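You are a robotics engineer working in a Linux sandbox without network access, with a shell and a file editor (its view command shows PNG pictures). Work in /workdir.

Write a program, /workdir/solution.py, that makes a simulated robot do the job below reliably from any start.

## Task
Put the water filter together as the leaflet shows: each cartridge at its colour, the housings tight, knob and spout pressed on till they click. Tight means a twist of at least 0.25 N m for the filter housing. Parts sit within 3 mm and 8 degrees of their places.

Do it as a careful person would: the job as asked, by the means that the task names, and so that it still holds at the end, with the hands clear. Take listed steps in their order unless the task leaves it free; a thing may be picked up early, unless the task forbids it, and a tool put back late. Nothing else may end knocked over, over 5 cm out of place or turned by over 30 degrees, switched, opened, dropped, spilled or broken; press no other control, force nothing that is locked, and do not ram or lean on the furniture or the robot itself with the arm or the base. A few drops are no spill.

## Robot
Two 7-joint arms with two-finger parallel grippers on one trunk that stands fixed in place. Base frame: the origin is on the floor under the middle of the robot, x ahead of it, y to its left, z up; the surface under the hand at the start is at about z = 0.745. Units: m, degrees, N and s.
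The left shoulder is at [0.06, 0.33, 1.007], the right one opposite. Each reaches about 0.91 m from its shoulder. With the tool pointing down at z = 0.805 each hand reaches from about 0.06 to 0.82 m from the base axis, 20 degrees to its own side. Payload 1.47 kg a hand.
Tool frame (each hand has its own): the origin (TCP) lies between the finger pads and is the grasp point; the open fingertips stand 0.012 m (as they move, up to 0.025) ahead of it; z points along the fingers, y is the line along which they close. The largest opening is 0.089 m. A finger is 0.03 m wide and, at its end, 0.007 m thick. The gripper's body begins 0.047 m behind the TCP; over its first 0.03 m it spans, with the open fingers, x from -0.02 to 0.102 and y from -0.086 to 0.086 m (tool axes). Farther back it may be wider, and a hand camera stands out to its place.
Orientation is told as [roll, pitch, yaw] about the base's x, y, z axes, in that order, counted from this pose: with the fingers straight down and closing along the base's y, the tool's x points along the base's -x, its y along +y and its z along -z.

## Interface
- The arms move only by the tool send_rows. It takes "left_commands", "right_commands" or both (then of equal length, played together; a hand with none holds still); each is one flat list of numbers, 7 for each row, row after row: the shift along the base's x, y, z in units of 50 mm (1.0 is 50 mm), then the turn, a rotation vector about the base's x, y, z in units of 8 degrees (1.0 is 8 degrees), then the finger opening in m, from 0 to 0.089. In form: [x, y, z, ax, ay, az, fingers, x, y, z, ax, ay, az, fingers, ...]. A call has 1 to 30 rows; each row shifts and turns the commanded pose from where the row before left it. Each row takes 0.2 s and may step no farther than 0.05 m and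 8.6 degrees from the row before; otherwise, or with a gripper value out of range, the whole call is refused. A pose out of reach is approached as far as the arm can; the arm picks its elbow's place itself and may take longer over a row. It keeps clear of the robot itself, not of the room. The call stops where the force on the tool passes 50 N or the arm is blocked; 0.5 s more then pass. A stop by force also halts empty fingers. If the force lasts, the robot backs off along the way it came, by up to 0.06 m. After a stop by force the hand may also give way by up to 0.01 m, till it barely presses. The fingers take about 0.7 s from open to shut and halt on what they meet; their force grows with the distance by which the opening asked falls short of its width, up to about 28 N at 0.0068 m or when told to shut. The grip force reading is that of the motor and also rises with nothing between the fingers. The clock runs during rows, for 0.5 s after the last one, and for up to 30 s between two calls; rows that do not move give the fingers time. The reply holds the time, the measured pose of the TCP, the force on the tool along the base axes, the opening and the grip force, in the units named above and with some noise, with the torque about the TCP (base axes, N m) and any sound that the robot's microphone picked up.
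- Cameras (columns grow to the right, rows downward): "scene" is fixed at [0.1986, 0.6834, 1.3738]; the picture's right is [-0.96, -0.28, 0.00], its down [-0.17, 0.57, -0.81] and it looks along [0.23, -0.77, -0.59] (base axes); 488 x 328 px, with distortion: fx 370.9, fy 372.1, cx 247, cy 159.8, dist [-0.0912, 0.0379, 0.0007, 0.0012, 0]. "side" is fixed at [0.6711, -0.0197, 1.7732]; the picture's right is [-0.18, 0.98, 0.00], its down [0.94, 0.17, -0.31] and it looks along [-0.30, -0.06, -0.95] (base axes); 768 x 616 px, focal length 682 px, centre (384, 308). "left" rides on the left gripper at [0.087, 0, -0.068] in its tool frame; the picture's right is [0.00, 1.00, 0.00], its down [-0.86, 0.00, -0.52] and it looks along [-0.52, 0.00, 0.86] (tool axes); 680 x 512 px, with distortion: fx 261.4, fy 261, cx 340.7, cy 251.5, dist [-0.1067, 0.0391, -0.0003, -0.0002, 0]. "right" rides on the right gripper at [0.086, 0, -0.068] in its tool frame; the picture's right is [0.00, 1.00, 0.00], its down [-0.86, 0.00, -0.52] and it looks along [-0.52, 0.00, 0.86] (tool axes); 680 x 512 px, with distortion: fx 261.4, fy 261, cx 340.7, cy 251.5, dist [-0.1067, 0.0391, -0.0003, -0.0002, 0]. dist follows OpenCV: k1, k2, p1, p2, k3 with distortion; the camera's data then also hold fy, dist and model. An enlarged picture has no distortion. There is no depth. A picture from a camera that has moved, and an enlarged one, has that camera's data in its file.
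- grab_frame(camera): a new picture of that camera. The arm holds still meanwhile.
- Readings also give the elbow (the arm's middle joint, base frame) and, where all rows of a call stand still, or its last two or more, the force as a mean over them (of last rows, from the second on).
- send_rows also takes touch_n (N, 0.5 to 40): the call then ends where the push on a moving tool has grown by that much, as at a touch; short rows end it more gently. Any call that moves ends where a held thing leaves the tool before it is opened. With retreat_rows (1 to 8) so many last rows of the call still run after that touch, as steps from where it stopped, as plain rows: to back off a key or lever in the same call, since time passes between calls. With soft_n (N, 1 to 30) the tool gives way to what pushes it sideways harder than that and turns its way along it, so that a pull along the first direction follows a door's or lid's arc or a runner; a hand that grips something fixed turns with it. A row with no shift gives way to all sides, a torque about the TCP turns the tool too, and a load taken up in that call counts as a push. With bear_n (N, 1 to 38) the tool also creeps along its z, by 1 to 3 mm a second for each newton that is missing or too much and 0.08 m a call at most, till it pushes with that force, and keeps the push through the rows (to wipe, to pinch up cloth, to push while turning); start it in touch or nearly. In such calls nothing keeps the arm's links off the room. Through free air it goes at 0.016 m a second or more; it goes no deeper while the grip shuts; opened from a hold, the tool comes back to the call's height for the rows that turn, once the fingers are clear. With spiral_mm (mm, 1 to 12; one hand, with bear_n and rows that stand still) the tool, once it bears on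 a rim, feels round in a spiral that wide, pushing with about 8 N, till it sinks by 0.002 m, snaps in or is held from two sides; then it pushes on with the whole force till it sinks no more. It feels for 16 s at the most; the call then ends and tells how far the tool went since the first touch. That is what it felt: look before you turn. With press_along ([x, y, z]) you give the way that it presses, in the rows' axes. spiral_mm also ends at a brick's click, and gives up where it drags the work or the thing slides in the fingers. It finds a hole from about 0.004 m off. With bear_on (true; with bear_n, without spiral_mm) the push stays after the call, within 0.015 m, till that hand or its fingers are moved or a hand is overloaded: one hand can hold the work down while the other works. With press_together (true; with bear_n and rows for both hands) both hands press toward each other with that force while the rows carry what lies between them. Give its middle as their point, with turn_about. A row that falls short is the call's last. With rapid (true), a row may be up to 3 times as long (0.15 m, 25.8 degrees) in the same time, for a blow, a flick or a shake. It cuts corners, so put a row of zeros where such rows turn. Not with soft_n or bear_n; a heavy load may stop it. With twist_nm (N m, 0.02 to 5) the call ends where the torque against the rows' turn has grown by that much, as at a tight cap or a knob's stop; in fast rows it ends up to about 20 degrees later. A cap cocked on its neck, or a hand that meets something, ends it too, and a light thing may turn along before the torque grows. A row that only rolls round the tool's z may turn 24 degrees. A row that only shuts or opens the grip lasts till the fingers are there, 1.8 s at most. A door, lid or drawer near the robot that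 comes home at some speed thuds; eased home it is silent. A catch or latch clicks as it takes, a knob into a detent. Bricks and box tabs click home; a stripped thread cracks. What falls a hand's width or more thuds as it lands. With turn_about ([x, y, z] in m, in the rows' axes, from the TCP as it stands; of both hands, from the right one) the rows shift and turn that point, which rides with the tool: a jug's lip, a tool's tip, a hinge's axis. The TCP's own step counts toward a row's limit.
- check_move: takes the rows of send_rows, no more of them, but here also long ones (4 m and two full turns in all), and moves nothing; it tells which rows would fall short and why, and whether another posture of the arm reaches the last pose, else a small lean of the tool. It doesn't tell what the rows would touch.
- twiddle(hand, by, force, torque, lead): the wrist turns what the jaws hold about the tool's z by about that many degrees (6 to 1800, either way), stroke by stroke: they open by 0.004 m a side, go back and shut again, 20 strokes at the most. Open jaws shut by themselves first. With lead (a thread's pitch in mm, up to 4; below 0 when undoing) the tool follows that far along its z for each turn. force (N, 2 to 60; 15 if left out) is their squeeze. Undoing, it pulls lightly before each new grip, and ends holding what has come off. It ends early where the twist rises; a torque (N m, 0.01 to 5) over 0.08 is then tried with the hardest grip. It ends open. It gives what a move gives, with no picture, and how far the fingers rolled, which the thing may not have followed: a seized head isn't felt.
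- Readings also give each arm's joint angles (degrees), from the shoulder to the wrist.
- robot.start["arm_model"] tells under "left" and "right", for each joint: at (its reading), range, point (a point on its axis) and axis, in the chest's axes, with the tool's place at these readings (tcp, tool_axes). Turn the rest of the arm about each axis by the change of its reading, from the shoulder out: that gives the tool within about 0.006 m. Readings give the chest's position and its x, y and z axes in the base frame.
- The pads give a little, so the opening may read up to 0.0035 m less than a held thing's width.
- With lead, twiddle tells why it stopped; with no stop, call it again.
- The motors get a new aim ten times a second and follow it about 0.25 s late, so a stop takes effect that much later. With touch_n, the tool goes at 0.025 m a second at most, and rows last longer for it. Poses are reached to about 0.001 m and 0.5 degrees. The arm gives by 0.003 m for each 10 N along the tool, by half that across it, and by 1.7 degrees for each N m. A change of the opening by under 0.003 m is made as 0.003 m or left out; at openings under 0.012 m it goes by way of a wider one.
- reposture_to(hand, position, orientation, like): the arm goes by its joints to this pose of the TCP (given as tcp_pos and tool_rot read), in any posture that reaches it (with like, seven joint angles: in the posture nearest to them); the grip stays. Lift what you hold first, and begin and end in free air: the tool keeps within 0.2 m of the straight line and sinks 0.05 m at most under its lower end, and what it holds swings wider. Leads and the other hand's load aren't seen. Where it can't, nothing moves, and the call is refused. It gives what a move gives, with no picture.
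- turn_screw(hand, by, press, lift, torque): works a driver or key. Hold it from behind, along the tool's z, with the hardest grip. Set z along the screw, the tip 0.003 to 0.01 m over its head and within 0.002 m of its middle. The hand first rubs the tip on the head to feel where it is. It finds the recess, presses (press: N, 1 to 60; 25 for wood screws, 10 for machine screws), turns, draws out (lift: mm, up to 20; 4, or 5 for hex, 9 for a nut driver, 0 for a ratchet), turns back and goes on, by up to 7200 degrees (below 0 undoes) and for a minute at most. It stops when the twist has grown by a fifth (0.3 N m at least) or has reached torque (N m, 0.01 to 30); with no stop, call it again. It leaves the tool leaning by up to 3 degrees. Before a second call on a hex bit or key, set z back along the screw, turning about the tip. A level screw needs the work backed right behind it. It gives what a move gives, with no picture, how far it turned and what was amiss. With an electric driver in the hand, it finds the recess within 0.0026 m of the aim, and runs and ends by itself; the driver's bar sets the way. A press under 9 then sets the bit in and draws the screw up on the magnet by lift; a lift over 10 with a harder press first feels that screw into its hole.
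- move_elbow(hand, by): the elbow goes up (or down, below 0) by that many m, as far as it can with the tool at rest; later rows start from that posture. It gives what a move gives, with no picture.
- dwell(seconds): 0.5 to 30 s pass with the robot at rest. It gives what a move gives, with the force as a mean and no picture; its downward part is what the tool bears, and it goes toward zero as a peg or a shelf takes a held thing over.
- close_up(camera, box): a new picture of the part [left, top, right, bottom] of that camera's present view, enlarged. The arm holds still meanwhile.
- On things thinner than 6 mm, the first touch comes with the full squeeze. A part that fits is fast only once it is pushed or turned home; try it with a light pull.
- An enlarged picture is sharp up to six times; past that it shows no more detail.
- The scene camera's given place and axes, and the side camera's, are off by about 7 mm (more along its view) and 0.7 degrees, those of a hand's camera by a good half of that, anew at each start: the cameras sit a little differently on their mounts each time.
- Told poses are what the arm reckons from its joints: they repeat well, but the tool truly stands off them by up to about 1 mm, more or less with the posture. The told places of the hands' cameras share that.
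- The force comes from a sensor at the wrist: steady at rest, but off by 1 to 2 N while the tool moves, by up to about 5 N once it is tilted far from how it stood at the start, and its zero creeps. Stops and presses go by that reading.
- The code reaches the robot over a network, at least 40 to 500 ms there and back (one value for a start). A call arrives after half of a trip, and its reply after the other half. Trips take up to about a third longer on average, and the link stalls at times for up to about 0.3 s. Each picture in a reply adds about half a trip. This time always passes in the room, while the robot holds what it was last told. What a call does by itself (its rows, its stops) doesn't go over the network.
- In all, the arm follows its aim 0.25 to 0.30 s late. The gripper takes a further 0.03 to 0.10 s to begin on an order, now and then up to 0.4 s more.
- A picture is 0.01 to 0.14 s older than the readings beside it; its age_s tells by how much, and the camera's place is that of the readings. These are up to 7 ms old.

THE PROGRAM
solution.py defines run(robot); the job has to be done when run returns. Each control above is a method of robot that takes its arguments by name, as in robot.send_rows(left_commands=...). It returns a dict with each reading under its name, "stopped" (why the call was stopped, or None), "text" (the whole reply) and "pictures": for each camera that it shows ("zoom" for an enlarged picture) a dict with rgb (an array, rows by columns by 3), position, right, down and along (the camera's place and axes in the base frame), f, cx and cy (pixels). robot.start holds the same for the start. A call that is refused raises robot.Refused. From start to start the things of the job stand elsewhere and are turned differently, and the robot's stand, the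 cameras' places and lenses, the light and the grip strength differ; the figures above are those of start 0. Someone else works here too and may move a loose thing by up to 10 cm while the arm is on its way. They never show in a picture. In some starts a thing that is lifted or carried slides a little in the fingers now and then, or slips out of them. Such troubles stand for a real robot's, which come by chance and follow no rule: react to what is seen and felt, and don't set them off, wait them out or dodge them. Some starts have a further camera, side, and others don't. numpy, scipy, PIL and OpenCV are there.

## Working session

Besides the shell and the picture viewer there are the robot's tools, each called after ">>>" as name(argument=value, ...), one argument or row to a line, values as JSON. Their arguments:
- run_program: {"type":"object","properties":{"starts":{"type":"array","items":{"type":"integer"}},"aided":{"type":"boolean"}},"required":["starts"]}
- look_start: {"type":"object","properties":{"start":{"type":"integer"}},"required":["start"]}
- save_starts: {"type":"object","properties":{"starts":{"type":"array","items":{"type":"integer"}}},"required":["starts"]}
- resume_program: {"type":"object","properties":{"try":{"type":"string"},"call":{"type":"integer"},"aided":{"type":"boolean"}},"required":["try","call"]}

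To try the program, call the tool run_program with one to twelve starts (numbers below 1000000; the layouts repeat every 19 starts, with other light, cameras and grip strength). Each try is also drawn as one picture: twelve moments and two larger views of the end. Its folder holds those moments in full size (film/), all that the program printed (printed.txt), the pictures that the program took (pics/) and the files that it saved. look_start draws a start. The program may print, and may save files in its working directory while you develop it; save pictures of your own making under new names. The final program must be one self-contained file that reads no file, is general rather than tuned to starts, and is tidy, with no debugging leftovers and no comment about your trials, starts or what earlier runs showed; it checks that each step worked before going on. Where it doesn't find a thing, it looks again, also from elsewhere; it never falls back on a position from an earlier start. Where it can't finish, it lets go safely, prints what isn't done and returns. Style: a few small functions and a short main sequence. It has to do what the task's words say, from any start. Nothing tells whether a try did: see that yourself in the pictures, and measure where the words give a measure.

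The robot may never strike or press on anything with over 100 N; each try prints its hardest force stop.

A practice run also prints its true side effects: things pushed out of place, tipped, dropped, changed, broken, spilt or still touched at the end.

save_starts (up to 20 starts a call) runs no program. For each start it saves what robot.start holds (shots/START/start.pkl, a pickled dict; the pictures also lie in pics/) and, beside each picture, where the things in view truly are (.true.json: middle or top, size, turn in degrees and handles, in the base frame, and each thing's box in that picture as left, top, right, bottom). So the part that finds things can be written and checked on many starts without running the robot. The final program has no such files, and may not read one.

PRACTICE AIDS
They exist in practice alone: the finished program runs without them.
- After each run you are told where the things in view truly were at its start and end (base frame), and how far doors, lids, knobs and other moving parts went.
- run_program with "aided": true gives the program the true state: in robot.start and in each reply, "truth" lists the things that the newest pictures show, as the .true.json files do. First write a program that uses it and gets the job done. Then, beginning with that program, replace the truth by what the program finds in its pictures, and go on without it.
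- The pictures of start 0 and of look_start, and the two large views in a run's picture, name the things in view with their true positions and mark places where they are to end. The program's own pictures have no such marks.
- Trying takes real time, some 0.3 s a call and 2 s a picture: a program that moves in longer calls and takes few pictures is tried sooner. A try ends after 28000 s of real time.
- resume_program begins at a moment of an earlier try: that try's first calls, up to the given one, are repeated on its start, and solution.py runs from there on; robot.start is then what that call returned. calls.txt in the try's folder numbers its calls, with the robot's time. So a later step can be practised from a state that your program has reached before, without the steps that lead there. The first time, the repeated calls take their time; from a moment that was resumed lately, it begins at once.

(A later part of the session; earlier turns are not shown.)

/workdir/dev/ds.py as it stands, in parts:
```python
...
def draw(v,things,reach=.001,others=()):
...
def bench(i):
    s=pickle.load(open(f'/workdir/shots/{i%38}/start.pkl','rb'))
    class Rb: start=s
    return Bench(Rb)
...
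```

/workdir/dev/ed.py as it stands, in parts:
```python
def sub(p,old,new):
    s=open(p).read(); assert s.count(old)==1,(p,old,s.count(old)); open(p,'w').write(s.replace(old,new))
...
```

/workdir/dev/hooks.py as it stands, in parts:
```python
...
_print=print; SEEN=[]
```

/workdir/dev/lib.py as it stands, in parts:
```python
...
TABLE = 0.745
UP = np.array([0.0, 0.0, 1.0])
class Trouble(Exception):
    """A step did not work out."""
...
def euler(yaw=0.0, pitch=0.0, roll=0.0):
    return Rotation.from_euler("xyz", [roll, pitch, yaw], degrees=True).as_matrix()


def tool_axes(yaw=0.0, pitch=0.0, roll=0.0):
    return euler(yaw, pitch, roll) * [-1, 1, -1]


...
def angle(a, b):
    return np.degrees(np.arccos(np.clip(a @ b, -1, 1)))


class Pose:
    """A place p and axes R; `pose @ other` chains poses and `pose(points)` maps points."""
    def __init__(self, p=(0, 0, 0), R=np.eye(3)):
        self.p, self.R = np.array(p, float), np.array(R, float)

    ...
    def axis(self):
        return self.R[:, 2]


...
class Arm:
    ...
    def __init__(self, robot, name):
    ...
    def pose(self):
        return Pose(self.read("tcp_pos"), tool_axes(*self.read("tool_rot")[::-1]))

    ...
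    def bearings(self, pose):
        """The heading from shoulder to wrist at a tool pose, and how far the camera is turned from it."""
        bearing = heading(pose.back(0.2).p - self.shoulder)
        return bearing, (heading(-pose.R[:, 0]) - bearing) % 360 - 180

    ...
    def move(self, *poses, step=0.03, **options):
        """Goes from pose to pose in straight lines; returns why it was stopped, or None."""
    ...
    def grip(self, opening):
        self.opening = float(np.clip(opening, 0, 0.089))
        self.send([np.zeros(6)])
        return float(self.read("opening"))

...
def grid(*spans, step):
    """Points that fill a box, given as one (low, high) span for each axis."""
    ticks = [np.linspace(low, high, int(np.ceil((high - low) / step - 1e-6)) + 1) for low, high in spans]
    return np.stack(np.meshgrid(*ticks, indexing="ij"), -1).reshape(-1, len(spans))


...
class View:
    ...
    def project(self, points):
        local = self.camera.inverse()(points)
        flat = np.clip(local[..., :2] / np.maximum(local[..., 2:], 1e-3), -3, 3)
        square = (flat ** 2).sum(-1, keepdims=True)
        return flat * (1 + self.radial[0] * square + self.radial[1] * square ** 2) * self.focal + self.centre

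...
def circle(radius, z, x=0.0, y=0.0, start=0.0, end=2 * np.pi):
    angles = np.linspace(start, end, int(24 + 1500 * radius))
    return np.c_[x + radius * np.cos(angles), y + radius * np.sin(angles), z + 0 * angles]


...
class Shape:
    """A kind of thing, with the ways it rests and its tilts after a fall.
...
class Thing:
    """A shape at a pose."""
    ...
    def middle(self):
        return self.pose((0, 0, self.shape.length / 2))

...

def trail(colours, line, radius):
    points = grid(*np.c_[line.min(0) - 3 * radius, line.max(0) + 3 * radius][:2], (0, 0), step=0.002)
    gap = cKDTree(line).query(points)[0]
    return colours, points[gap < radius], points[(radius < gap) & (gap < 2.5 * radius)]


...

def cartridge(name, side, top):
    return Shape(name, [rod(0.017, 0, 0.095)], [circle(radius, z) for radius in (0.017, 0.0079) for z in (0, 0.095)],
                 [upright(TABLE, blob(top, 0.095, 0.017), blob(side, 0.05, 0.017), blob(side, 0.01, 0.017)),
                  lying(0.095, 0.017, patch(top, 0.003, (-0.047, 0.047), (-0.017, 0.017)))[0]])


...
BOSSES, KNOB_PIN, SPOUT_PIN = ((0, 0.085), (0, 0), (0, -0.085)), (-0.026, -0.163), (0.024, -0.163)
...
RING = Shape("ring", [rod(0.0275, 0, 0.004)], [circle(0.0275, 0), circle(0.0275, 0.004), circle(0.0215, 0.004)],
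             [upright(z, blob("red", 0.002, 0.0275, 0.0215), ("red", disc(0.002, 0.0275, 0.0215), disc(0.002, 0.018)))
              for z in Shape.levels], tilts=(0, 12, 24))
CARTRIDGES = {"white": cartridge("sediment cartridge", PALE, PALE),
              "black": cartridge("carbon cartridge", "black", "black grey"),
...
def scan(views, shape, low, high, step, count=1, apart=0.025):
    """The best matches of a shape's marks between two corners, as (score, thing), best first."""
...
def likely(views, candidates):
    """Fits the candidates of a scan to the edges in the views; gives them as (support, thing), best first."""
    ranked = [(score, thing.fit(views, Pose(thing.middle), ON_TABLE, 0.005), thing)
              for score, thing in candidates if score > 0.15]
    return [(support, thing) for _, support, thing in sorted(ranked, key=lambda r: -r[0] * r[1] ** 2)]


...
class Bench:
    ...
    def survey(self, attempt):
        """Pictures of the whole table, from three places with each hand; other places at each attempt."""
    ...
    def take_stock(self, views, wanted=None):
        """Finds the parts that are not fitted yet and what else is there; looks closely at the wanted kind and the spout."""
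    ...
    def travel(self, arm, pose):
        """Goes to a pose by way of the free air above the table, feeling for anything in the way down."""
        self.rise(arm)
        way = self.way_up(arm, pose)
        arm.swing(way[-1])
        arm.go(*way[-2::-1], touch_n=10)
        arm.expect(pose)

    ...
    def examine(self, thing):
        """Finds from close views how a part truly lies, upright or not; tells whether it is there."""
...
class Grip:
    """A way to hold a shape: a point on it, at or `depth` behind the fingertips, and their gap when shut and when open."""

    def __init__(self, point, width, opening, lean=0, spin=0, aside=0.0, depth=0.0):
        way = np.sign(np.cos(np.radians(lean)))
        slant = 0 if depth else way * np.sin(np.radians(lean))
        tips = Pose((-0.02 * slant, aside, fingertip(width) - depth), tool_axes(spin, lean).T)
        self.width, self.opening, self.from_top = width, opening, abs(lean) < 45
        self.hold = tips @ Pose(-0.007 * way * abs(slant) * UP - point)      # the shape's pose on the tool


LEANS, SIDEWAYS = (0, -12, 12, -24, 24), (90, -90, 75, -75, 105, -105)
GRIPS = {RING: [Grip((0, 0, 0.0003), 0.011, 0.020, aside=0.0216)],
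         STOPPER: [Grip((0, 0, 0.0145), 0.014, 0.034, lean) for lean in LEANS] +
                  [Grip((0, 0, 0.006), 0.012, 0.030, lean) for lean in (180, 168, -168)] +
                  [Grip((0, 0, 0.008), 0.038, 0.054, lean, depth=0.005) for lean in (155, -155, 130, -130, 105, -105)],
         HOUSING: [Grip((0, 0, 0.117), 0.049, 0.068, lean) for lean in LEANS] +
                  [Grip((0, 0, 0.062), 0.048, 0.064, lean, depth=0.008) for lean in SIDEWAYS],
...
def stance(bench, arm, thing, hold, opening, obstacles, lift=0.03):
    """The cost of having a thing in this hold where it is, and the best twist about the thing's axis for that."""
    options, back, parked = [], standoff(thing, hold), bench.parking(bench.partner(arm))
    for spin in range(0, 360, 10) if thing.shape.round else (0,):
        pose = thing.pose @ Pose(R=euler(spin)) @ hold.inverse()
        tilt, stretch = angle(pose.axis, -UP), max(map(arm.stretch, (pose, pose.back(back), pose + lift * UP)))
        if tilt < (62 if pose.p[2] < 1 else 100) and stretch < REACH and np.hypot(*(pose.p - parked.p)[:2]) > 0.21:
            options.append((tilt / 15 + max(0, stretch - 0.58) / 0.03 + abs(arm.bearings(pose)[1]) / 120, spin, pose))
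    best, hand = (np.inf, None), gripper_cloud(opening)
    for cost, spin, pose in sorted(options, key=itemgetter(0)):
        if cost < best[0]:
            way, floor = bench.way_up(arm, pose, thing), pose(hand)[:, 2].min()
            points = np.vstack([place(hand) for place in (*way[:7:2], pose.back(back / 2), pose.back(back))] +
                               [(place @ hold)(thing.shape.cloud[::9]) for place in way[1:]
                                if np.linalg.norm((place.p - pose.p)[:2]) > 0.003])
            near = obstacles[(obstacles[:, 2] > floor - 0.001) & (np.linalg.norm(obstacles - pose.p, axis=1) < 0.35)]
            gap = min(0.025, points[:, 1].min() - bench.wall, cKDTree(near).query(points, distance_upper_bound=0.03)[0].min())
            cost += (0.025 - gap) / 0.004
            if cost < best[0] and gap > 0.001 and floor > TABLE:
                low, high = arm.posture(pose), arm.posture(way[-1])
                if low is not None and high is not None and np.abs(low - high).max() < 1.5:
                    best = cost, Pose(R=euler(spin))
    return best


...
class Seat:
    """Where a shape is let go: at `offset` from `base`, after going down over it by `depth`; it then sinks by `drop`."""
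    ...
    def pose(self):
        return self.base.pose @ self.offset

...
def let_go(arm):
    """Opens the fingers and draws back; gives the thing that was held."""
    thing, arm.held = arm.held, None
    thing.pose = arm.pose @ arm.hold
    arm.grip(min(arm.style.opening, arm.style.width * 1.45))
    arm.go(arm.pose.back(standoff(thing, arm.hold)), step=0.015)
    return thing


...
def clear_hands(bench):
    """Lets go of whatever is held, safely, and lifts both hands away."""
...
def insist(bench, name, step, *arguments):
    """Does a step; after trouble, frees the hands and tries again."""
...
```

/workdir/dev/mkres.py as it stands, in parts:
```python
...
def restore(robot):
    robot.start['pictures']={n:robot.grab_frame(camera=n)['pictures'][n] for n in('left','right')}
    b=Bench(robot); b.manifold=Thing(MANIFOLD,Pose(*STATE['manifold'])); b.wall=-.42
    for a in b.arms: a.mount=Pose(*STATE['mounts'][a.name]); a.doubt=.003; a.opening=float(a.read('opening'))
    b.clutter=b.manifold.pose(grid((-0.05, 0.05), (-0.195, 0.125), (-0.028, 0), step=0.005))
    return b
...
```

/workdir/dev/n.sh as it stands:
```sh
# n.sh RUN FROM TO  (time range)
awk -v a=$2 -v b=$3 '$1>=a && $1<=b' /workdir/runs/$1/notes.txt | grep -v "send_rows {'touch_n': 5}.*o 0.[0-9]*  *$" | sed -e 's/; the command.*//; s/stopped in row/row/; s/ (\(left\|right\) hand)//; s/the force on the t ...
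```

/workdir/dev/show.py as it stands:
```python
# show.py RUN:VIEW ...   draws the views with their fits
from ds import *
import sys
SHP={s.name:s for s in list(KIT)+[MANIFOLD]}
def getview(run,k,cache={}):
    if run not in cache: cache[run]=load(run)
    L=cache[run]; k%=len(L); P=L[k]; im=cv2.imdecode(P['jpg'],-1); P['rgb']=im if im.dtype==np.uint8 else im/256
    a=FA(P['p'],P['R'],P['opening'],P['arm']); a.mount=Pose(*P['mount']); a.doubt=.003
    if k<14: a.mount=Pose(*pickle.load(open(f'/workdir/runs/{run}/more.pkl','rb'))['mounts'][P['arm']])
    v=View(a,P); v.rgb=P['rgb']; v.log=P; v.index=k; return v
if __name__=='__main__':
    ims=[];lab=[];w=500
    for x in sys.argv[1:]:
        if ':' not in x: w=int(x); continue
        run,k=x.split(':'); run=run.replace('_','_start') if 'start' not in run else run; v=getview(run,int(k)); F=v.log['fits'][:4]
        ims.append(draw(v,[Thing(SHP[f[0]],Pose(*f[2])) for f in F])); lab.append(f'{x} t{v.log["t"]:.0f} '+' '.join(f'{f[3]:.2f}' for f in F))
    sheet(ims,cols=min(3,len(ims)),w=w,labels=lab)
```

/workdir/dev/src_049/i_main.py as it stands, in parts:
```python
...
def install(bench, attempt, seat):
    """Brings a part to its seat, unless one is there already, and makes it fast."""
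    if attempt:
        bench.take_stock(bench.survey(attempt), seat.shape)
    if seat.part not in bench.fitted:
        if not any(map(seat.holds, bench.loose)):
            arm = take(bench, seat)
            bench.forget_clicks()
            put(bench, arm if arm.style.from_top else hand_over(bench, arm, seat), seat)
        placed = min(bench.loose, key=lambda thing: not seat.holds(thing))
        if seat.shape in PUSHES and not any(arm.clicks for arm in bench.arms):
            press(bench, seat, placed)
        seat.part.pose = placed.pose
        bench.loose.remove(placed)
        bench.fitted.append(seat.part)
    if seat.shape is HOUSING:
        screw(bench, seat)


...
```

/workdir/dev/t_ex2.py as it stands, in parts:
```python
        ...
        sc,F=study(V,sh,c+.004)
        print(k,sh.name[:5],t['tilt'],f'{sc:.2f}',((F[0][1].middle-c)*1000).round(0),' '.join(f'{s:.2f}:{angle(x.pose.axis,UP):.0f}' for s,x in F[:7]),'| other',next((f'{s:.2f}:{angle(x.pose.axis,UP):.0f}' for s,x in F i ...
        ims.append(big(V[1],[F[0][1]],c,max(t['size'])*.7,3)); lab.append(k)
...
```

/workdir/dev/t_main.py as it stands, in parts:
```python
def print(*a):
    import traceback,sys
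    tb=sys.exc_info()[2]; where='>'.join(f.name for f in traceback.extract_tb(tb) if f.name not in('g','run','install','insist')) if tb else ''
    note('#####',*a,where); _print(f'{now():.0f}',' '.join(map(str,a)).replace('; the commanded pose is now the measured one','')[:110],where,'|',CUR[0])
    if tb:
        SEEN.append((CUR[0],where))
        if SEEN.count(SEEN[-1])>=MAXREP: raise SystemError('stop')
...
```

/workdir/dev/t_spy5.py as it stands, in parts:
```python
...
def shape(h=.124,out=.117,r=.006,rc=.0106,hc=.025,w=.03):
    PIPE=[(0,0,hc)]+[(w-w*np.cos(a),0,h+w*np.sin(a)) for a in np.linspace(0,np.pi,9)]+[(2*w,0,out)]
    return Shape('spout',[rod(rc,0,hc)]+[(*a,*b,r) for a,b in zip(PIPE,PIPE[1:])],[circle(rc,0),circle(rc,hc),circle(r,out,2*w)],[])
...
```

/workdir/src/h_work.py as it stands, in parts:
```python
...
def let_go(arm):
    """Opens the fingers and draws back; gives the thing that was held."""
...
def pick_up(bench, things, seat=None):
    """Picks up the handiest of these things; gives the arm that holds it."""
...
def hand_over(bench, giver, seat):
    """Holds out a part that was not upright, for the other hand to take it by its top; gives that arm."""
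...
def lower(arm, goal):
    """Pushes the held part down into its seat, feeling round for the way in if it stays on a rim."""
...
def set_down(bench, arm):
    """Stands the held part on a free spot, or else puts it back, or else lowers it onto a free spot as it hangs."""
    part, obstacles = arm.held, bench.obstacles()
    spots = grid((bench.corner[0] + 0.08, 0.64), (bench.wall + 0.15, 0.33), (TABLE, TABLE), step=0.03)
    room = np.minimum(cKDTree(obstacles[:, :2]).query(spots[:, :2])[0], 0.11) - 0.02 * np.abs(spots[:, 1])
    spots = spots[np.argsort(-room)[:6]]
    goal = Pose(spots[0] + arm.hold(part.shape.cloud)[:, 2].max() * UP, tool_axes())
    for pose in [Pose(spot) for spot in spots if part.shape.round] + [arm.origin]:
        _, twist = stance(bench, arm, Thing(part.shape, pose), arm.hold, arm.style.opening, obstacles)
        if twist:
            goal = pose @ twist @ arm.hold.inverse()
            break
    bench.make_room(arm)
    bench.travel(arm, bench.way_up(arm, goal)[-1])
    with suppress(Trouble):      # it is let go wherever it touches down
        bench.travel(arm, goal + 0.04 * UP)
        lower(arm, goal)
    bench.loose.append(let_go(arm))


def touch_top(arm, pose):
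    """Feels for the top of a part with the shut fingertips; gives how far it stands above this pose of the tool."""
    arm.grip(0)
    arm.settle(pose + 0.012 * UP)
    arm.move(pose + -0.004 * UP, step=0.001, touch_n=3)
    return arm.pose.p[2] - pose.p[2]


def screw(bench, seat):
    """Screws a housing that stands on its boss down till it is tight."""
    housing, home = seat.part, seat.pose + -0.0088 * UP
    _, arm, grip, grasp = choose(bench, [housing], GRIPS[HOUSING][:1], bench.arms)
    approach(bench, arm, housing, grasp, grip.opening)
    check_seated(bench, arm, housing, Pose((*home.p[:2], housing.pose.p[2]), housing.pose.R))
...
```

View /workdir/runs/051_start93/film.png

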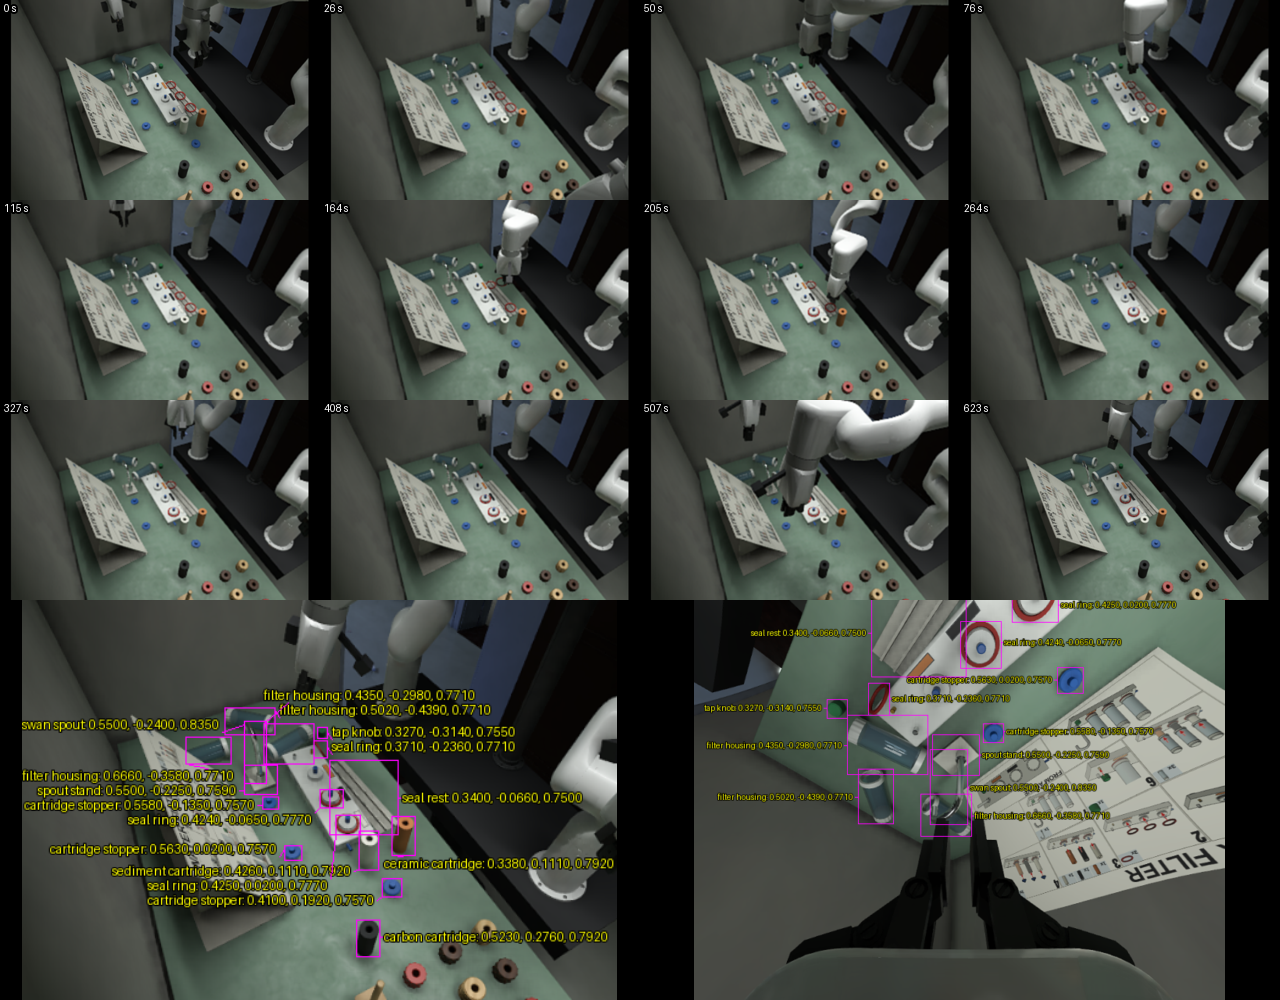

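```bash
cd /workdir; python - <<'E'
import sys; sys.path.insert(0,'dev')
from ed import *
sub('src/e_parts.py','''def trail(colours, line, radius):
    points = grid(*np.c_[line.min(0) - 3 * radius, line.max(0) + 3 * radius][:2], (0, 0), step=0.002)
''','''def trail(colours, line, radius, z=0.0):
    points = grid(*np.c_[line.min(0) - 3 * radius, line.max(0) + 3 * radius][:2], (z, z), step=0.002)
''')
sub('src/e_parts.py','''def cartridge(name, side, top):
''','''def on_edge(colours, radius, tilt):
    hoop = circle(radius, 0) @ euler(pitch=tilt).T
    top = hoop[:, 2].max()
    return Pose((0, 0, TABLE + top + 0.002), euler(pitch=tilt)), range(0, 360, 15), \\
        [trail(colours, hoop, 0.003, share * top) for share in (0.3, 0.9)]


def cartridge(name, side, top):
''')
sub('src/e_parts.py','''              for z in Shape.levels], tilts=(0, 12, 24))
''','''              for z in Shape.levels] + [on_edge("red", 0.0245, tilt) for tilt in (45, 75)], tilts=(0, 12, 24, 45, 65, 85))
''')
sub('src/g_plan.py','''    def __init__(self, point, width, opening, lean=0, spin=0, aside=0.0, depth=0.0):
''','''    def __init__(self, point, width, opening, lean=0, spin=0, roll=0, aside=0.0, depth=0.0):
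''')
sub('src/g_plan.py','''tool_axes(spin, lean).T)
        self.width, self.opening, self.from_top = width, opening, abs(lean) < 45
''','''tool_axes(spin, lean, roll).T)
        self.width, self.opening, self.from_top = width, opening, abs(lean) < 45 and not roll
''')
sub('src/g_plan.py','''GRIPS = {RING: [Grip((0, 0, 0.0003), 0.011, 0.020, aside=0.0216)],
''','''GRIPS = {RING: [Grip((0, 0, 0.0003), 0.011, 0.020, aside=0.0216)] +
               [Grip((0, -0.0245 * side, 0.002), 0.004, 0.018, roll=90 * side, depth=0.006) for side in (1, -1)],
''')
sub('src/g_plan.py','''            options.append((tilt / 15 + max(0, stretch - 0.58) / 0.03 + abs(arm.bearings(pose)[1]) / 120, spin, pose))
''','''            strain = tilt / 15 + max(0, stretch - 0.58) / 0.03 + abs(arm.bearings(pose)[1]) / 120
            options.append((strain + pose.R[2, 1] * hold.p[1] / 0.003, spin, pose))      # a tilted ring by its high side
''')
sub('src/h_work.py','''    arm.grip(min(arm.style.opening, arm.style.width * 1.45))
''','''    arm.grip(np.clip(arm.style.width * 1.45, 0.015, arm.style.opening))
''')
E
cat src/*.py > dev/lib.py; cd dev; cat > t_edge.py <<'E'
from show import *
import time
for g in GRIPS[RING]: print('ring centre on tool',g.hold((0,0,.002)).round(4),g.hold.axis.round(2),g.from_top)
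def rep(views,name):
    t0=time.time(); found=scan(views,RING,(.29,-.48),(.88,.55),.003,6); L=likely(views,found)
    sc={id(t):s for s,t in found}
    print(name,f'{time.time()-t0:.1f}s'); 
    for s,t in L[:9]: print('   ',f'{sc[id(t)]:.2f} {s:.2f}',t.middle.round(3),f'{angle(t.pose.axis,UP):.0f}')
for k in (0,21,36): rep([getview('051_start93',k+i) for i in range(6)],k)
E
python t_edge.py
```

```text
ring centre on tool [0.     0.0216 0.0232] [ 0.  0. -1.] True
ring centre on tool [0.     0.     0.0431] [ 0.  1. -0.] False
ring centre on tool [ 0.     -0.      0.0431] [ 0. -1. -0.] False
0 2.5s
    0.75 0.79 [0.332 0.02  0.758] 0
    0.67 0.83 [ 0.347 -0.153  0.758] 0
    0.75 0.76 [ 0.34  -0.067  0.758] 0
    0.35 0.66 [ 0.348 -0.16   0.747] 0
    0.31 0.69 [0.333 0.019 0.747] 0
    0.23 0.68 [0.332 0.016 0.766] 45
    0.28 0.60 [ 0.336 -0.074  0.747] 0
    0.18 0.72 [ 0.353 -0.148  0.766] 45
    0.24 0.52 [ 0.347 -0.141  0.777] 0
21 2.2s
    0.69 0.80 [ 0.347 -0.154  0.758] 0
    0.48 0.79 [0.425 0.019 0.777] 0
    0.29 0.79 [ 0.372 -0.237  0.771] 75
    0.35 0.62 [ 0.347 -0.16   0.747] 0
    0.22 0.55 [ 0.367 -0.239  0.766] 45
    0.23 0.53 [ 0.346 -0.14   0.777] 0
    0.23 0.50 [ 0.372 -0.14   0.771] 75
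    0.20 0.51 [ 0.346 -0.143  0.766] 45
    0.22 0.47 [0.43  0.016 0.766] 45
36 2.1s
    0.52 0.84 [ 0.425 -0.066  0.777] 0
    0.47 0.76 [0.425 0.019 0.777] 0
    0.29 0.77 [ 0.372 -0.237  0.771] 75
    0.22 0.55 [ 0.429 -0.063  0.766] 45
    0.22 0.47 [0.43  0.016 0.766] 45
    0.23 0.47 [ 0.364 -0.233  0.766] 45
    0.21 0.43 [ 0.422 -0.082  0.771] 75
    0.16 0.45 [ 0.373 -0.219  0.771] 75
    0.20 0.40 [0.32  0.498 0.766] 45
```

```bash
cd /workdir; cat dev/mkres.py; echo ------; cat dev/t_fall.py | head -50; echo -----; cat dev/t_yaw.py | head -30; sed -n '104,110p' runs/051_start93/calls.txt
```

```text
# mkres.py RUN BODY : builds solution.py = lib + hooks + state of RUN + BODY
import sys,pickle,numpy as np,glob
runs=sys.argv[1].split(',')
S={}
for run in runs:
    m=pickle.load(open(f'/workdir/runs/{run}/more.pkl','rb'))
    S[run]=dict(mounts={k:(v[0].tolist(),v[1].tolist()) for k,v in m['mounts'].items()},manifold=(m['manifold'][0].tolist(),m['manifold'][1].tolist()))
src=''.join(open(f).read() for f in sorted(glob.glob('/workdir/src/*.py')))
open('/workdir/dev/lib.py','w').write(src)
open('/workdir/solution.py','w').write(src+open('/workdir/dev/hooks.py').read()+f'\nSTATE={S[runs[0]]!r}\n'+'''
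def restore(robot):
    robot.start['pictures']={n:robot.grab_frame(camera=n)['pictures'][n] for n in('left','right')}
    b=Bench(robot); b.manifold=Thing(MANIFOLD,Pose(*STATE['manifold'])); b.wall=-.42
    for a in b.arms: a.mount=Pose(*STATE['mounts'][a.name]); a.doubt=.003; a.opening=float(a.read('opening'))
    b.clutter=b.manifold.pose(grid((-0.05, 0.05), (-0.195, 0.125), (-0.028, 0), step=0.005))
    return b
'''+open(f'/workdir/dev/{sys.argv[2]}.py').read())
------
import t_plan
from t_plan import *
rng=np.random.default_rng(int(sys.argv[1]))
CASES=[(STOPPER,29,6),(STOPPER,135,6),(STOPPER,180,6),(KNOB,90,12),(KNOB,180,12),(CARTRIDGES['white'],90,3),(SPOUT,90,13),(SPOUT,-90,13),(RING,0,0)]
t_plan.VERB=len(sys.argv)>3
for sh,tilt,k in CASES:
    o=f'{sh.name[:4]} {tilt}:'
    for n in range(int(sys.argv[2])):
        i=rng.integers(19); b=from_truth(i); S=seats(b)
        for s in S[:k]:
            C=[t for t in b.loose if t.shape is s.shape]
            if C: b.loose.remove(C[0])
            s.part.pose=s.pose+-s.drop*UP; b.fitted.append(s.part)
        C=[t for t in b.loose if t.shape is sh]
        if not C: continue
        t=C[rng.integers(len(C))]; c=t.middle; tree=cKDTree(b.obstacles(t))
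        for _ in range(50):
            R=euler(rng.uniform(0,360),0,tilt) if sh is SPOUT else euler(rng.uniform(0,360),tilt)
            t.pose=Pose(c+rng.normal(0,.04,3),R)@Pose((0,0,-sh.length/2)); t.pose+=(TABLE-t.pose(np.vstack(sh.lines))[:,2].min())*UP
            if tree.query(t.pose(sh.cloud))[0].min()>.005 and t.middle[0]<.8: break
        m=t.middle
        try: o+=plan(b,[t],S[k])
        except Trouble: o+=f' FAIL{i}{m[:2].round(2)}'
    print(o,flush=True)
-----
def print(*a):
    import traceback,sys
    tb=sys.exc_info()[2]; where='>'.join(f.name for f in traceback.extract_tb(tb) if f.name not in('g','run','install','insist')) if tb else ''
    note('#####',*a,where); _print(f'{now():.0f}',' '.join(map(str,a)).replace('; the commanded pose is now the measured one','')[:110],where,'|',CUR[0])
    if tb:
        SEEN.append((CUR[0],where))
        if SEEN.count(SEEN[-1])>=MAXREP: raise SystemError('stop')
CUR=['']; MAXREP=3
_install=install
def install(bench,attempt,seat):
    CUR[0]=f'{seat.shape.name[:4]}{seat.offset.p[1]:+.2f}' if seat.shape is not STOPPER else 'stop-'+seat.base.shape.name[:3]; note('=====',CUR[0]); _install(bench,attempt,seat)
_ts=Bench.take_stock
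def ts(self,V,*a):
    _ts(self,V,*a); note('stock',f'v{V[0].index}',[(t.shape.name[:3],*t.middle.round(3).tolist(),int(angle(t.pose.axis,UP))) for t in self.loose])
Bench.take_stock=ts
def run(robot):
    try: _run(robot)
    except SystemError: pass
    finally: dump()
# practice only: spout alone, first put on askew and pushed home
_prepare=prepare; _line_up=line_up; _lower=lower; N=[0]; MAXREP=5
def prepare(bench,attempt): return _prepare(bench,attempt)[-1:]
def line_up(bench,arm,seat,twist):
    N[0]+=1
    return _line_up(bench,arm,seat,Pose(R=euler(12 if arm.side>0 else -12)) if N[0]==1 else twist)
def lower(arm,goal):
    _lower(arm,goal)
    if N[0]==1: arm.send([np.zeros(6)]*10,bear_n=32,press_along=[0,0,-1])
104 213.8 s send_rows
105 215.6 s send_rows
106 220.3 s send_rows
107 221.1 s send_rows
108 223.6 s send_rows
109 224.4 s send_rows
110 225.4 s send_rows
```

```bash
cd /workdir; cat > dev/t_ring.py <<'E'
# practice only: go on with the rings from a moment after a drop
def _run(robot):
    b=restore(robot); b.wall=-.55
    seats=[Seat(RING,b.manifold,(*boss,0.0232),0.008,drop=0.0232) for boss in BOSSES]
    seats[0].part.pose=seats[0].pose+-.0232*UP; b.fitted.append(seats[0].part)
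    clear_hands(b); b.take_stock(b.survey(1),RING)
    try:
        for s in seats[1:]: insist(b,'ring',install,s)
    except Trouble as t: _print('Not done',t)
    clear_hands(b)
E
python dev/mkres.py 051_start93 t_ring; python -c "import solution"
```

```text
(no output)
```

>>> resume_program(
  try="051_start93",
  call=107,
)

```text
start 93: the program crashed; ended at 259 s after 25 calls; force stops 0; side effects: none; picture: runs/052_start93/film.png
truly, at the start (base frame, m): seal ring middle [0.332, 0.021, 0.758], turned 5.0 degrees; sediment cartridge middle [0.426, 0.111, 0.792], turned 154.0 degrees; cartridge stopper middle [0.558, -0.135, 0.757], turned 156.0 degrees; seal ring middle [0.34, -0.066, 0.758], turned 5.0 degrees; carbon cartridge middle [0.523, 0.276, 0.792], turned -30.0 degrees; cartridge stopper middle [0.41, 0.192, 0.757], turned 128.0 degrees; seal ring middle [0.348, -0.153, 0.758], turned 5.0 degrees; ceramic cartridge middle [0.338, 0.111, 0.792], turned 156.0 degrees; cartridge stopper middle [0.563, 0.02, 0.757], turned 32.0 degrees; filter housing middle [0.666, -0.358, 0.771], turned 90.0 degrees; filter housing middle [0.502, -0.439, 0.771], turned 45.0 degrees; filter housing middle [0.435, -0.298, 0.771], turned -74.0 degrees; swan spout middle [0.55, -0.24, 0.835], turned -90.0 degrees; tap knob middle [0.327, -0.314, 0.755], turned 19.0 degrees; spout stand middle [0.55, -0.225, 0.759], turned -90.0 degrees; seal rest middle [0.34, -0.066, 0.75], turned -85.0 degrees
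truly, at the end (base frame, m): seal ring middle [0.371, -0.236, 0.771], turned 71.0 degrees; sediment cartridge middle [0.426, 0.111, 0.792], turned 154.0 degrees; cartridge stopper middle [0.558, -0.135, 0.757], turned 156.0 degrees; seal ring middle [0.425, 0.02, 0.777], turned 3.0 degrees; carbon cartridge middle [0.523, 0.276, 0.792], turned -30.0 degrees; cartridge stopper middle [0.41, 0.192, 0.757], turned 128.0 degrees; seal ring middle [0.347, -0.153, 0.758], turned 5.0 degrees; ceramic cartridge middle [0.338, 0.111, 0.792], turned 156.0 degrees; cartridge stopper middle [0.563, 0.02, 0.757], turned 32.0 degrees; filter housing middle [0.666, -0.358, 0.771], turned 90.0 degrees; filter housing middle [0.502, -0.439, 0.771], turned 45.0 degrees; filter housing middle [0.435, -0.298, 0.771], turned -74.0 degrees; swan spout middle [0.55, -0.24, 0.835], turned -90.0 degrees; tap knob middle [0.327, -0.314, 0.755], turned 19.0 degrees; seal rest middle [0.34, -0.066, 0.75], turned -85.0 degrees; spout stand middle [0.55, -0.225, 0.759], turned -90.0 degrees
Traceback (most recent call last):
  File "solution.py", line 1309, in run
    for seat in insist(bench, "first look", prepare):
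                ~~~~~~^^^^^^^^^^^^^^^^^^^^^^^^^^^^^^
  File "solution.py", line 1300, in insist
    return step(bench, attempt, *arguments)
  File "solution.py", line 1254, in prepare
    bench.calibrate(arm)
    ~~~~~~~~~~~~~~~^^^^^
  File "solution.py", line 844, in calibrate
    views.append(arm.look())
                 ~~~~~~~~^^
  File "solution.py", line 242, in look
    first = self.picture(zoom)
  File "solution.py", line 236, in picture
    half = np.array(self.robot.start["pictures"][self.name]["rgb"].shape[1::-1]) / 2
                    ~~~~~~~~~~~~~~~~~~~~~~~~~~~~^^^^^^^^^^^
KeyError: 'left'
```

```bash
cd /workdir; cat dev/t_main.py dev/t_ring.py > /tmp/t && mv /tmp/t dev/t_ring.py; python dev/mkres.py 051_start93 t_ring; python -c "import solution"; tail -15 solution.py
```

```text
Bench.take_stock=ts
def run(robot):
    try: _run(robot)
    except SystemError: pass
    finally: dump()
# practice only: go on with the rings from a moment after a drop
def _run(robot):
    b=restore(robot); b.wall=-.55
    seats=[Seat(RING,b.manifold,(*boss,0.0232),0.008,drop=0.0232) for boss in BOSSES]
    seats[0].part.pose=seats[0].pose+-.0232*UP; b.fitted.append(seats[0].part)
    clear_hands(b); b.take_stock(b.survey(1),RING)
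    try:
        for s in seats[1:]: insist(b,'ring',install,s)
    except Trouble as t: _print('Not done',t)
    clear_hands(b)
```

>>> resume_program(
  try="051_start93",
  call=107,
)

```text
start 93: the program ran to its end; ended at 1247 s after 469 calls; force stops 0; side effects: none; picture: runs/053_start93/film.png
truly, at the start (base frame, m): seal ring middle [0.332, 0.021, 0.758], turned 5.0 degrees; sediment cartridge middle [0.426, 0.111, 0.792], turned 154.0 degrees; cartridge stopper middle [0.558, -0.135, 0.757], turned 156.0 degrees; seal ring middle [0.34, -0.066, 0.758], turned 5.0 degrees; carbon cartridge middle [0.523, 0.276, 0.792], turned -30.0 degrees; cartridge stopper middle [0.41, 0.192, 0.757], turned 128.0 degrees; seal ring middle [0.348, -0.153, 0.758], turned 5.0 degrees; ceramic cartridge middle [0.338, 0.111, 0.792], turned 156.0 degrees; cartridge stopper middle [0.563, 0.02, 0.757], turned 32.0 degrees; filter housing middle [0.666, -0.358, 0.771], turned 90.0 degrees; filter housing middle [0.502, -0.439, 0.771], turned 45.0 degrees; filter housing middle [0.435, -0.298, 0.771], turned -74.0 degrees; swan spout middle [0.55, -0.24, 0.835], turned -90.0 degrees; tap knob middle [0.327, -0.314, 0.755], turned 19.0 degrees; spout stand middle [0.55, -0.225, 0.759], turned -90.0 degrees; seal rest middle [0.34, -0.066, 0.75], turned -85.0 degrees
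truly, at the end (base frame, m): seal ring middle [0.369, -0.234, 0.769], turned 71.0 degrees; sediment cartridge middle [0.426, 0.111, 0.792], turned 154.0 degrees; cartridge stopper middle [0.558, -0.135, 0.757], turned 156.0 degrees; seal ring middle [0.425, 0.02, 0.777], turned 3.0 degrees; carbon cartridge middle [0.523, 0.276, 0.792], turned -30.0 degrees; cartridge stopper middle [0.41, 0.192, 0.757], turned 128.0 degrees; seal ring middle [0.425, -0.065, 0.777], turned -16.0 degrees; ceramic cartridge middle [0.338, 0.111, 0.792], turned 156.0 degrees; cartridge stopper middle [0.563, 0.02, 0.757], turned 32.0 degrees; filter housing middle [0.666, -0.358, 0.771], turned 90.0 degrees; filter housing middle [0.502, -0.439, 0.771], turned 45.0 degrees; filter housing middle [0.435, -0.298, 0.771], turned -74.0 degrees; swan spout middle [0.55, -0.24, 0.835], turned -90.0 degrees; tap knob middle [0.327, -0.314, 0.755], turned 19.0 degrees; spout stand middle [0.55, -0.225, 0.759], turned -90.0 degrees; ribbed roller middle [0.305, 0.36, 0.765], turned -90.0 degrees
416 Trouble with the ring: the fingers met something on the way in hand_over>seize>close_in | ring-0.09
570 Trouble with the ring: the left arm does not reach [0.42 0.18 1.23] hand_over>swing | ring-0.09
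730 Trouble with the ring: the left arm does not reach [0.42 0.18 1.23] hand_over>swing | ring-0.09
888 Trouble with the ring: the left arm does not reach [0.42 0.18 1.23] hand_over>swing | ring-0.09
1025 Trouble with the ring: the fingers met something on the way in take>pick_up>seize>close_in | ring-0.09
1136 Trouble with the ring: the fingers met something on the way in take>pick_up>seize>close_in | ring-0.09
1244 Trouble with the ring: the fingers met something on the way in take>pick_up>seize>close_in | ring-0.09
Not done the ring and all that comes after it
```

```bash
cd /workdir; sh dev/n.sh 053_start93 355 580 190 | grep -v "fit examine.* 0.[0-4]" | head -60
```

```text
362 c60 carry [-0.1 -0.4 -0.2] elbow [ 0.073 -0.2149 1.2811] F [-0.3 0. -0.3] j [-70.9 -17.7 108. 130.1 23.2 46.6 -18.7]
362 c61 fit line_up v13 ring 0.85 d [ 0.2 -0.1 -0.6] r [-0.3 0.4 0. ] at [ 0.4252 -0.0665 0.8255] tilt 0
362 c61 fit line_up v13 manifold 0.87 d [0.6 0.4 0. ] r [ 0. 0. -0.] at [ 0.4256 -0.0658 0.775 ] tilt 0
366 c66 fit line_up v14 ring 0.84 d [-0. -0.1 -0.1] r [-0.1 0.2 -0. ] at [ 0.4252 -0.0655 0.8267] tilt 0
366 c66 fit line_up v14 manifold 0.88 d [0.3 0.4 0. ] r [ 0. 0. -0.] at [ 0.4253 -0.0658 0.775 ] tilt 0
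374 c71 r {'touch_n': 3} [ 0.4112 -0.0488 0.8249] F [-0.4 -0.1 -0.1] o 0.0111 
377 c74 fit check_seated v15 ring 0.86 d [0.7 0. 0. ] r [ 0. 0. -0.] at [ 0.4257 -0.0661 0.775 ] tilt 0
377 c74 put 
377 c74 ===== ring-0.09
377 c74 choose ring [ 0.37 -0.237 0.771] right tilt 24 roll 77 cpu 0.5
392 c79 fit find_again v16 ring 0.72 d [-0.1 -0.1 0. ] r [ 0. -0. -0.4] at [ 0.3718 -0.2368 0.7702] tilt 66
399 c84 seize 0.0044 [-0.0011 0.0021 0.0432]
399 c84 choose ring [0.42 0.05 1.07] left tilt 45 roll -145 cpu 0.1
410 c91 fit hand_over v17 ring 0.72 d [ 2. 0.5 -0.5] r [ 0.7 -0.7 -0.3] at [0.422 0.0491 1.0681] tilt 44
416 c96 l {'touch_n': 5} [0.4295 0.0621 1.1115] F [-0.4 1.6 0.4] o 0.0192 row 2: TOUCH (hand on the other arm); t 
416 c96 ##### Trouble with the ring: the fingers met something on the way in hand_over>seize>close_in
440 c105 r {'touch_n': 4} [ 0.3871 -0.2364 0.8122] F [-0.3 -0.1 -0.3] o 0.0044 
442 c106 r {'bear_n': 15} [ 0.3884 -0.2362 0.8098] F [-3.4 -1.8 14.4] o 0.0044 
442 c106 lower [ 1.2 -0. -0.8]
448 c109 ===== ring-0.09
528 c147 stock v18 [('sto', 0.41, 0.192, 0.757, 0), ('sto', 0.564, 0.019, 0.757, 0), ('sto', 0.559, -0.136, 0.757, 0), ('hou', 0.664, -0.359, 0.771, 89), ('hou', 0.501, -0.439, 0.771, 89), (
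528 c147 choose ring [ 0.37 -0.236 0.771] right tilt 27 roll -102 cpu 0.6
548 c151 fit find_again v28 ring 0.77 d [-0.4 -0.7 0. ] r [ 0. -0. 0.6] at [ 0.3713 -0.2364 0.7698] tilt 65
557 c158 seize 0.0044 [ 0.0007 -0.0024 0.0432]
557 c158 choose ring [0.42 0.05 1.07] left tilt 45 roll -152 cpu 0.1
570 c166 ##### Trouble with the ring: the left arm does not reach [0.42 0.18 1.23] hand_over>swing
```

```bash
cd /workdir; python - <<'E'
import sys; sys.path.insert(0,'dev')
from ed import *
sub('src/g_plan.py','0.004, 0.018, roll=90 * side, depth=0.006)','0.004, 0.014, roll=90 * side, depth=0.0045)')
sub('src/h_work.py','np.clip(arm.style.width * 1.45, 0.015, arm.style.opening)','np.clip(arm.style.width * 1.45, 0.014, arm.style.opening)')
sub('src/h_work.py','''    """Stands the held part on a free spot, or else puts it back, or else lowers it onto a free spot as it hangs."""
''','''    """Stands the held part on a free spot, or else puts it back, or else lowers it onto a free spot as it hangs.

    A ring that is held by its faces is let go aslant, so that it falls flat.
    """
''')
sub('src/h_work.py','''    for pose in [Pose(spot) for spot in spots if part.shape.round] + [arm.origin]:
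''','''    aslant = [Pose(spot + 0.016 * UP, euler(yaw, 35)) for yaw in (0, 60, -60) for spot in spots if part.shape is RING]
    for pose in [Pose(spot) for spot in spots if part.shape.round] + aslant + [arm.origin]:
''')
sub('src/h_work.py','''        bench.travel(arm, goal + 0.04 * UP)
        lower(arm, goal)
    bench.loose.append(let_go(arm))
''','''        bench.travel(arm, goal + 0.04 * UP)
        if part.shape is RING:
            arm.move(goal, step=0.002, touch_n=3)
        else:
            lower(arm, goal)
    bench.loose.append(let_go(arm))


def regrip(bench, arm, seat):
    """Gets a part that was not upright into a grip from its top; gives the arm that then holds it."""
    part = arm.held
    if part.shape is not RING:
        return hand_over(bench, arm, seat)
    set_down(bench, arm)      # a ring is too small for two hands
    if not bench.examine(part):
        raise Trouble("it is not where it was let go")
    return pick_up(bench, [part], seat)
''')
sub('src/i_main.py','else hand_over(bench, arm, seat)','else regrip(bench, arm, seat)')
E
python dev/mkres.py 051_start93 t_ring; python -c "import solution"
```

```text
(no output)
```

>>> resume_program(
  try="051_start93",
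  call=107,
)

```text
start 93: the program ran to its end; ended at 730 s after 226 calls; force stops 0; side effects: none; picture: runs/054_start93/film.png
truly, at the start (base frame, m): seal ring middle [0.332, 0.021, 0.758], turned 5.0 degrees; sediment cartridge middle [0.426, 0.111, 0.792], turned 154.0 degrees; cartridge stopper middle [0.558, -0.135, 0.757], turned 156.0 degrees; seal ring middle [0.34, -0.066, 0.758], turned 5.0 degrees; carbon cartridge middle [0.523, 0.276, 0.792], turned -30.0 degrees; cartridge stopper middle [0.41, 0.192, 0.757], turned 128.0 degrees; seal ring middle [0.348, -0.153, 0.758], turned 5.0 degrees; ceramic cartridge middle [0.338, 0.111, 0.792], turned 156.0 degrees; cartridge stopper middle [0.563, 0.02, 0.757], turned 32.0 degrees; filter housing middle [0.666, -0.358, 0.771], turned 90.0 degrees; filter housing middle [0.502, -0.439, 0.771], turned 45.0 degrees; filter housing middle [0.435, -0.298, 0.771], turned -74.0 degrees; swan spout middle [0.55, -0.24, 0.835], turned -90.0 degrees; tap knob middle [0.327, -0.314, 0.755], turned 19.0 degrees; spout stand middle [0.55, -0.225, 0.759], turned -90.0 degrees; seal rest middle [0.34, -0.066, 0.75], turned -85.0 degrees
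truly, at the end (base frame, m): seal ring middle [0.426, -0.15, 0.777], turned -161.0 degrees; sediment cartridge middle [0.426, 0.111, 0.792], turned 154.0 degrees; cartridge stopper middle [0.558, -0.135, 0.757], turned 156.0 degrees; seal ring middle [0.425, 0.02, 0.777], turned 3.0 degrees; carbon cartridge middle [0.523, 0.276, 0.792], turned -30.0 degrees; cartridge stopper middle [0.41, 0.192, 0.757], turned 128.0 degrees; seal ring middle [0.425, -0.065, 0.777], turned -32.0 degrees; ceramic cartridge middle [0.338, 0.111, 0.792], turned 156.0 degrees; cartridge stopper middle [0.563, 0.02, 0.757], turned 32.0 degrees; filter housing middle [0.666, -0.358, 0.771], turned 90.0 degrees; filter housing middle [0.502, -0.439, 0.771], turned 45.0 degrees; filter housing middle [0.435, -0.298, 0.771], turned -74.0 degrees; swan spout middle [0.55, -0.24, 0.835], turned -90.0 degrees; tap knob middle [0.327, -0.314, 0.755], turned 19.0 degrees; seal rest middle [0.34, -0.066, 0.75], turned -85.0 degrees; spout stand middle [0.55, -0.225, 0.759], turned -90.0 degrees
392 Trouble with the ring: the fingers met something on the way in take>pick_up>seize>close_in | ring-0.09
506 Trouble with the ring: the fingers met something on the way in take>pick_up>seize>close_in | ring-0.09
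```

```bash
cd /workdir; sh dev/n.sh 054_start93 372 730 150 | grep -v "fit examine.* 0.[0-4]\|line_up" | head -40; cat dev/t_drop.py | tail -32
```

```text
384 c74 fit find_again v15 ring 0.72 d [4.7 0.1 0. ] r [ 0. -0. 0.] at [ 0.3771 -0.2367 0.7702] tilt 66
392 c80 r {'touch_n': 5} [ 0.3956 -0.2372 0.8151] F [-1.1 -0.8 1.4] o 0.0152 row 4: TOUCH
392 c80 ##### Trouble with the ring: the fingers met something on the way in take>pick_up>seize>close_in
395 c81 ===== ring-0.09
472 c119 stock v16 [('sto', 0.41, 0.192, 0.757, 0), ('sto', 0.559, -0.136, 0.757, 0), ('sto', 0.564, 0.019, 0.757, 0), ('hou', 0.664, -0.359, 0.771, 8
472 c119 choose ring [ 0.37 -0.237 0.771] left tilt 45 roll -25 cpu 0.7
499 c125 fit find_again v26 ring 0.90 d [0.1 1. 0. ] r [ 0. 0. -0.1] at [ 0.3722 -0.2358 0.77 ] tilt 66
506 c131 l {'touch_n': 5} [ 0.3872 -0.205 0.8076] F [ 0.6 -0.6 2.3] o 0.0144 row 4: TOUCH
506 c131 ##### Trouble with the ring: the fingers met something on the way in take>pick_up>seize>close_in
510 c133 ===== ring-0.09
586 c171 stock v27 [('sto', 0.41, 0.192, 0.757, 0), ('sto', 0.564, 0.019, 0.757, 0), ('sto', 0.559, -0.136, 0.757, 0), ('hou', 0.501, -0.44, 0.771, 89
586 c171 choose ring [ 0.371 -0.236 0.771] right tilt 27 roll -101 cpu 0.7
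614 c175 fit find_again v37 ring 0.78 d [-1.1 3.5 0. ] r [0. 0. 0.7] at [ 0.3713 -0.2328 0.77 ] tilt 66
623 c182 seize 0.0044 [-0.0002 -0.002 0.044 ]
647 c188 r {'touch_n': 3} [0.6056 0.2354 0.7872] F [ 0.5 -0.2 1.3] o 0.0044 
668 c201 choose ring [0.632 0.245 0.747] left tilt 0 roll -4 cpu 0.1
686 c205 fit find_again v40 ring 0.90 d [-1. 0.2 0. ] r [-0. -0. 0.] at [0.6307 0.2454 0.7451] tilt 0
695 c212 seize 0.0111 [-0.0001 0.0223 0.0262]
695 c212 low_way [0.635 0.267 0.879] [ 0.444 -0.14 0.879] turn 50 elbow [0.271 0.3109 1.2159]
717 c214 carry [-0.7 0.2 0.2] elbow [0.2178 0.1969 1.221 ] F [ 0.5 -0.4 -0.1] j [ 35.1 34.3 19.6 90.7 -12.9 57.2 -1.5]
725 c220 l {'touch_n': 3} [ 0.4445 -0.1399 0.8237] F [ 0.8 -0.3 0.2] o 0.0111 
727 c223 fit check_seated v42 ring 0.82 d [0.8 1.9 0. ] r [ 0. 0. -0.] at [ 0.4257 -0.1492 0.775 ] tilt 0
727 c223 put 
# practice only: lets parts fall on purpose, to collect pictures of fallen parts
def run(robot):
    b=Bench(robot); truths={}
    try:
        seats=prepare(b); del LOG[:]
        for seat in [seats[k] for k in (0,1,6,7,8,12,3,4,13)]:
            try:
                clear_hands(b); arm=take(b,seat); arm.go(arm.pose+(0,0,0)); arm.held=None; arm.grip(min(.089,arm.style.opening+.01))
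            except Trouble as t:
                _print(seat.shape.name,t)
                for a in b.arms: a.held=None; a.grip(.06)
                b.loose=[x for x in b.loose if x.shape is not seat.shape or seat.shape in(RING,STOPPER)]
        clear_hands(b); note('dropped'); del LOG[:]
        T={}
        g0=robot.grab_frame
        def grab(**k):
            r=g0(**k)
            for t in r.get('truth',[]): T[(t['name'],*np.round(t['centre'],2))]=t
            return r
        robot.grab_frame=grab
        b.survey(); truths['all']=list(T.values()); truths['ex']=[]
        for t in truths['all']:
            if any(w in t['name'] for w in('ring','cartridge','tap knob','swan')) and t['centre'][2]>.7 and not('cartridge'==t['name'].split()[-1] and t['tilt']<10):
                try: V=b.look_round(np.array(t['centre'])+np.random.normal(0,.004,3)); truths['ex'].append((t,V[0].index))
                except Trouble as e: _print(t['name'],e)
                _print(t['name'],t['centre'],t['tilt'],t['yaw'])
    finally: dump(**truths)
```

```bash
cd /workdir/dev; python - <<'E'
from show import *
ims=[]
for run,k in (('054_start93',15),('054_start93',26),('054_start93',37)):
    v=getview(run,k); F=v.log['fits'][0]
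    for P in (F[1],F[2]):
        im=draw(v,[Thing(RING,Pose(*P))]); c=v.project(Pose(*F[1])((0,0,.002))).astype(int)
        ims.append(cv2.resize(im[max(0,c[1]-130):c[1]+130,c[0]-80:c[0]+80],(260,422)))
cv2.imwrite('../view/m1.png',np.hstack(ims)[:,:,::-1])
E
```

```text
(no output)
```

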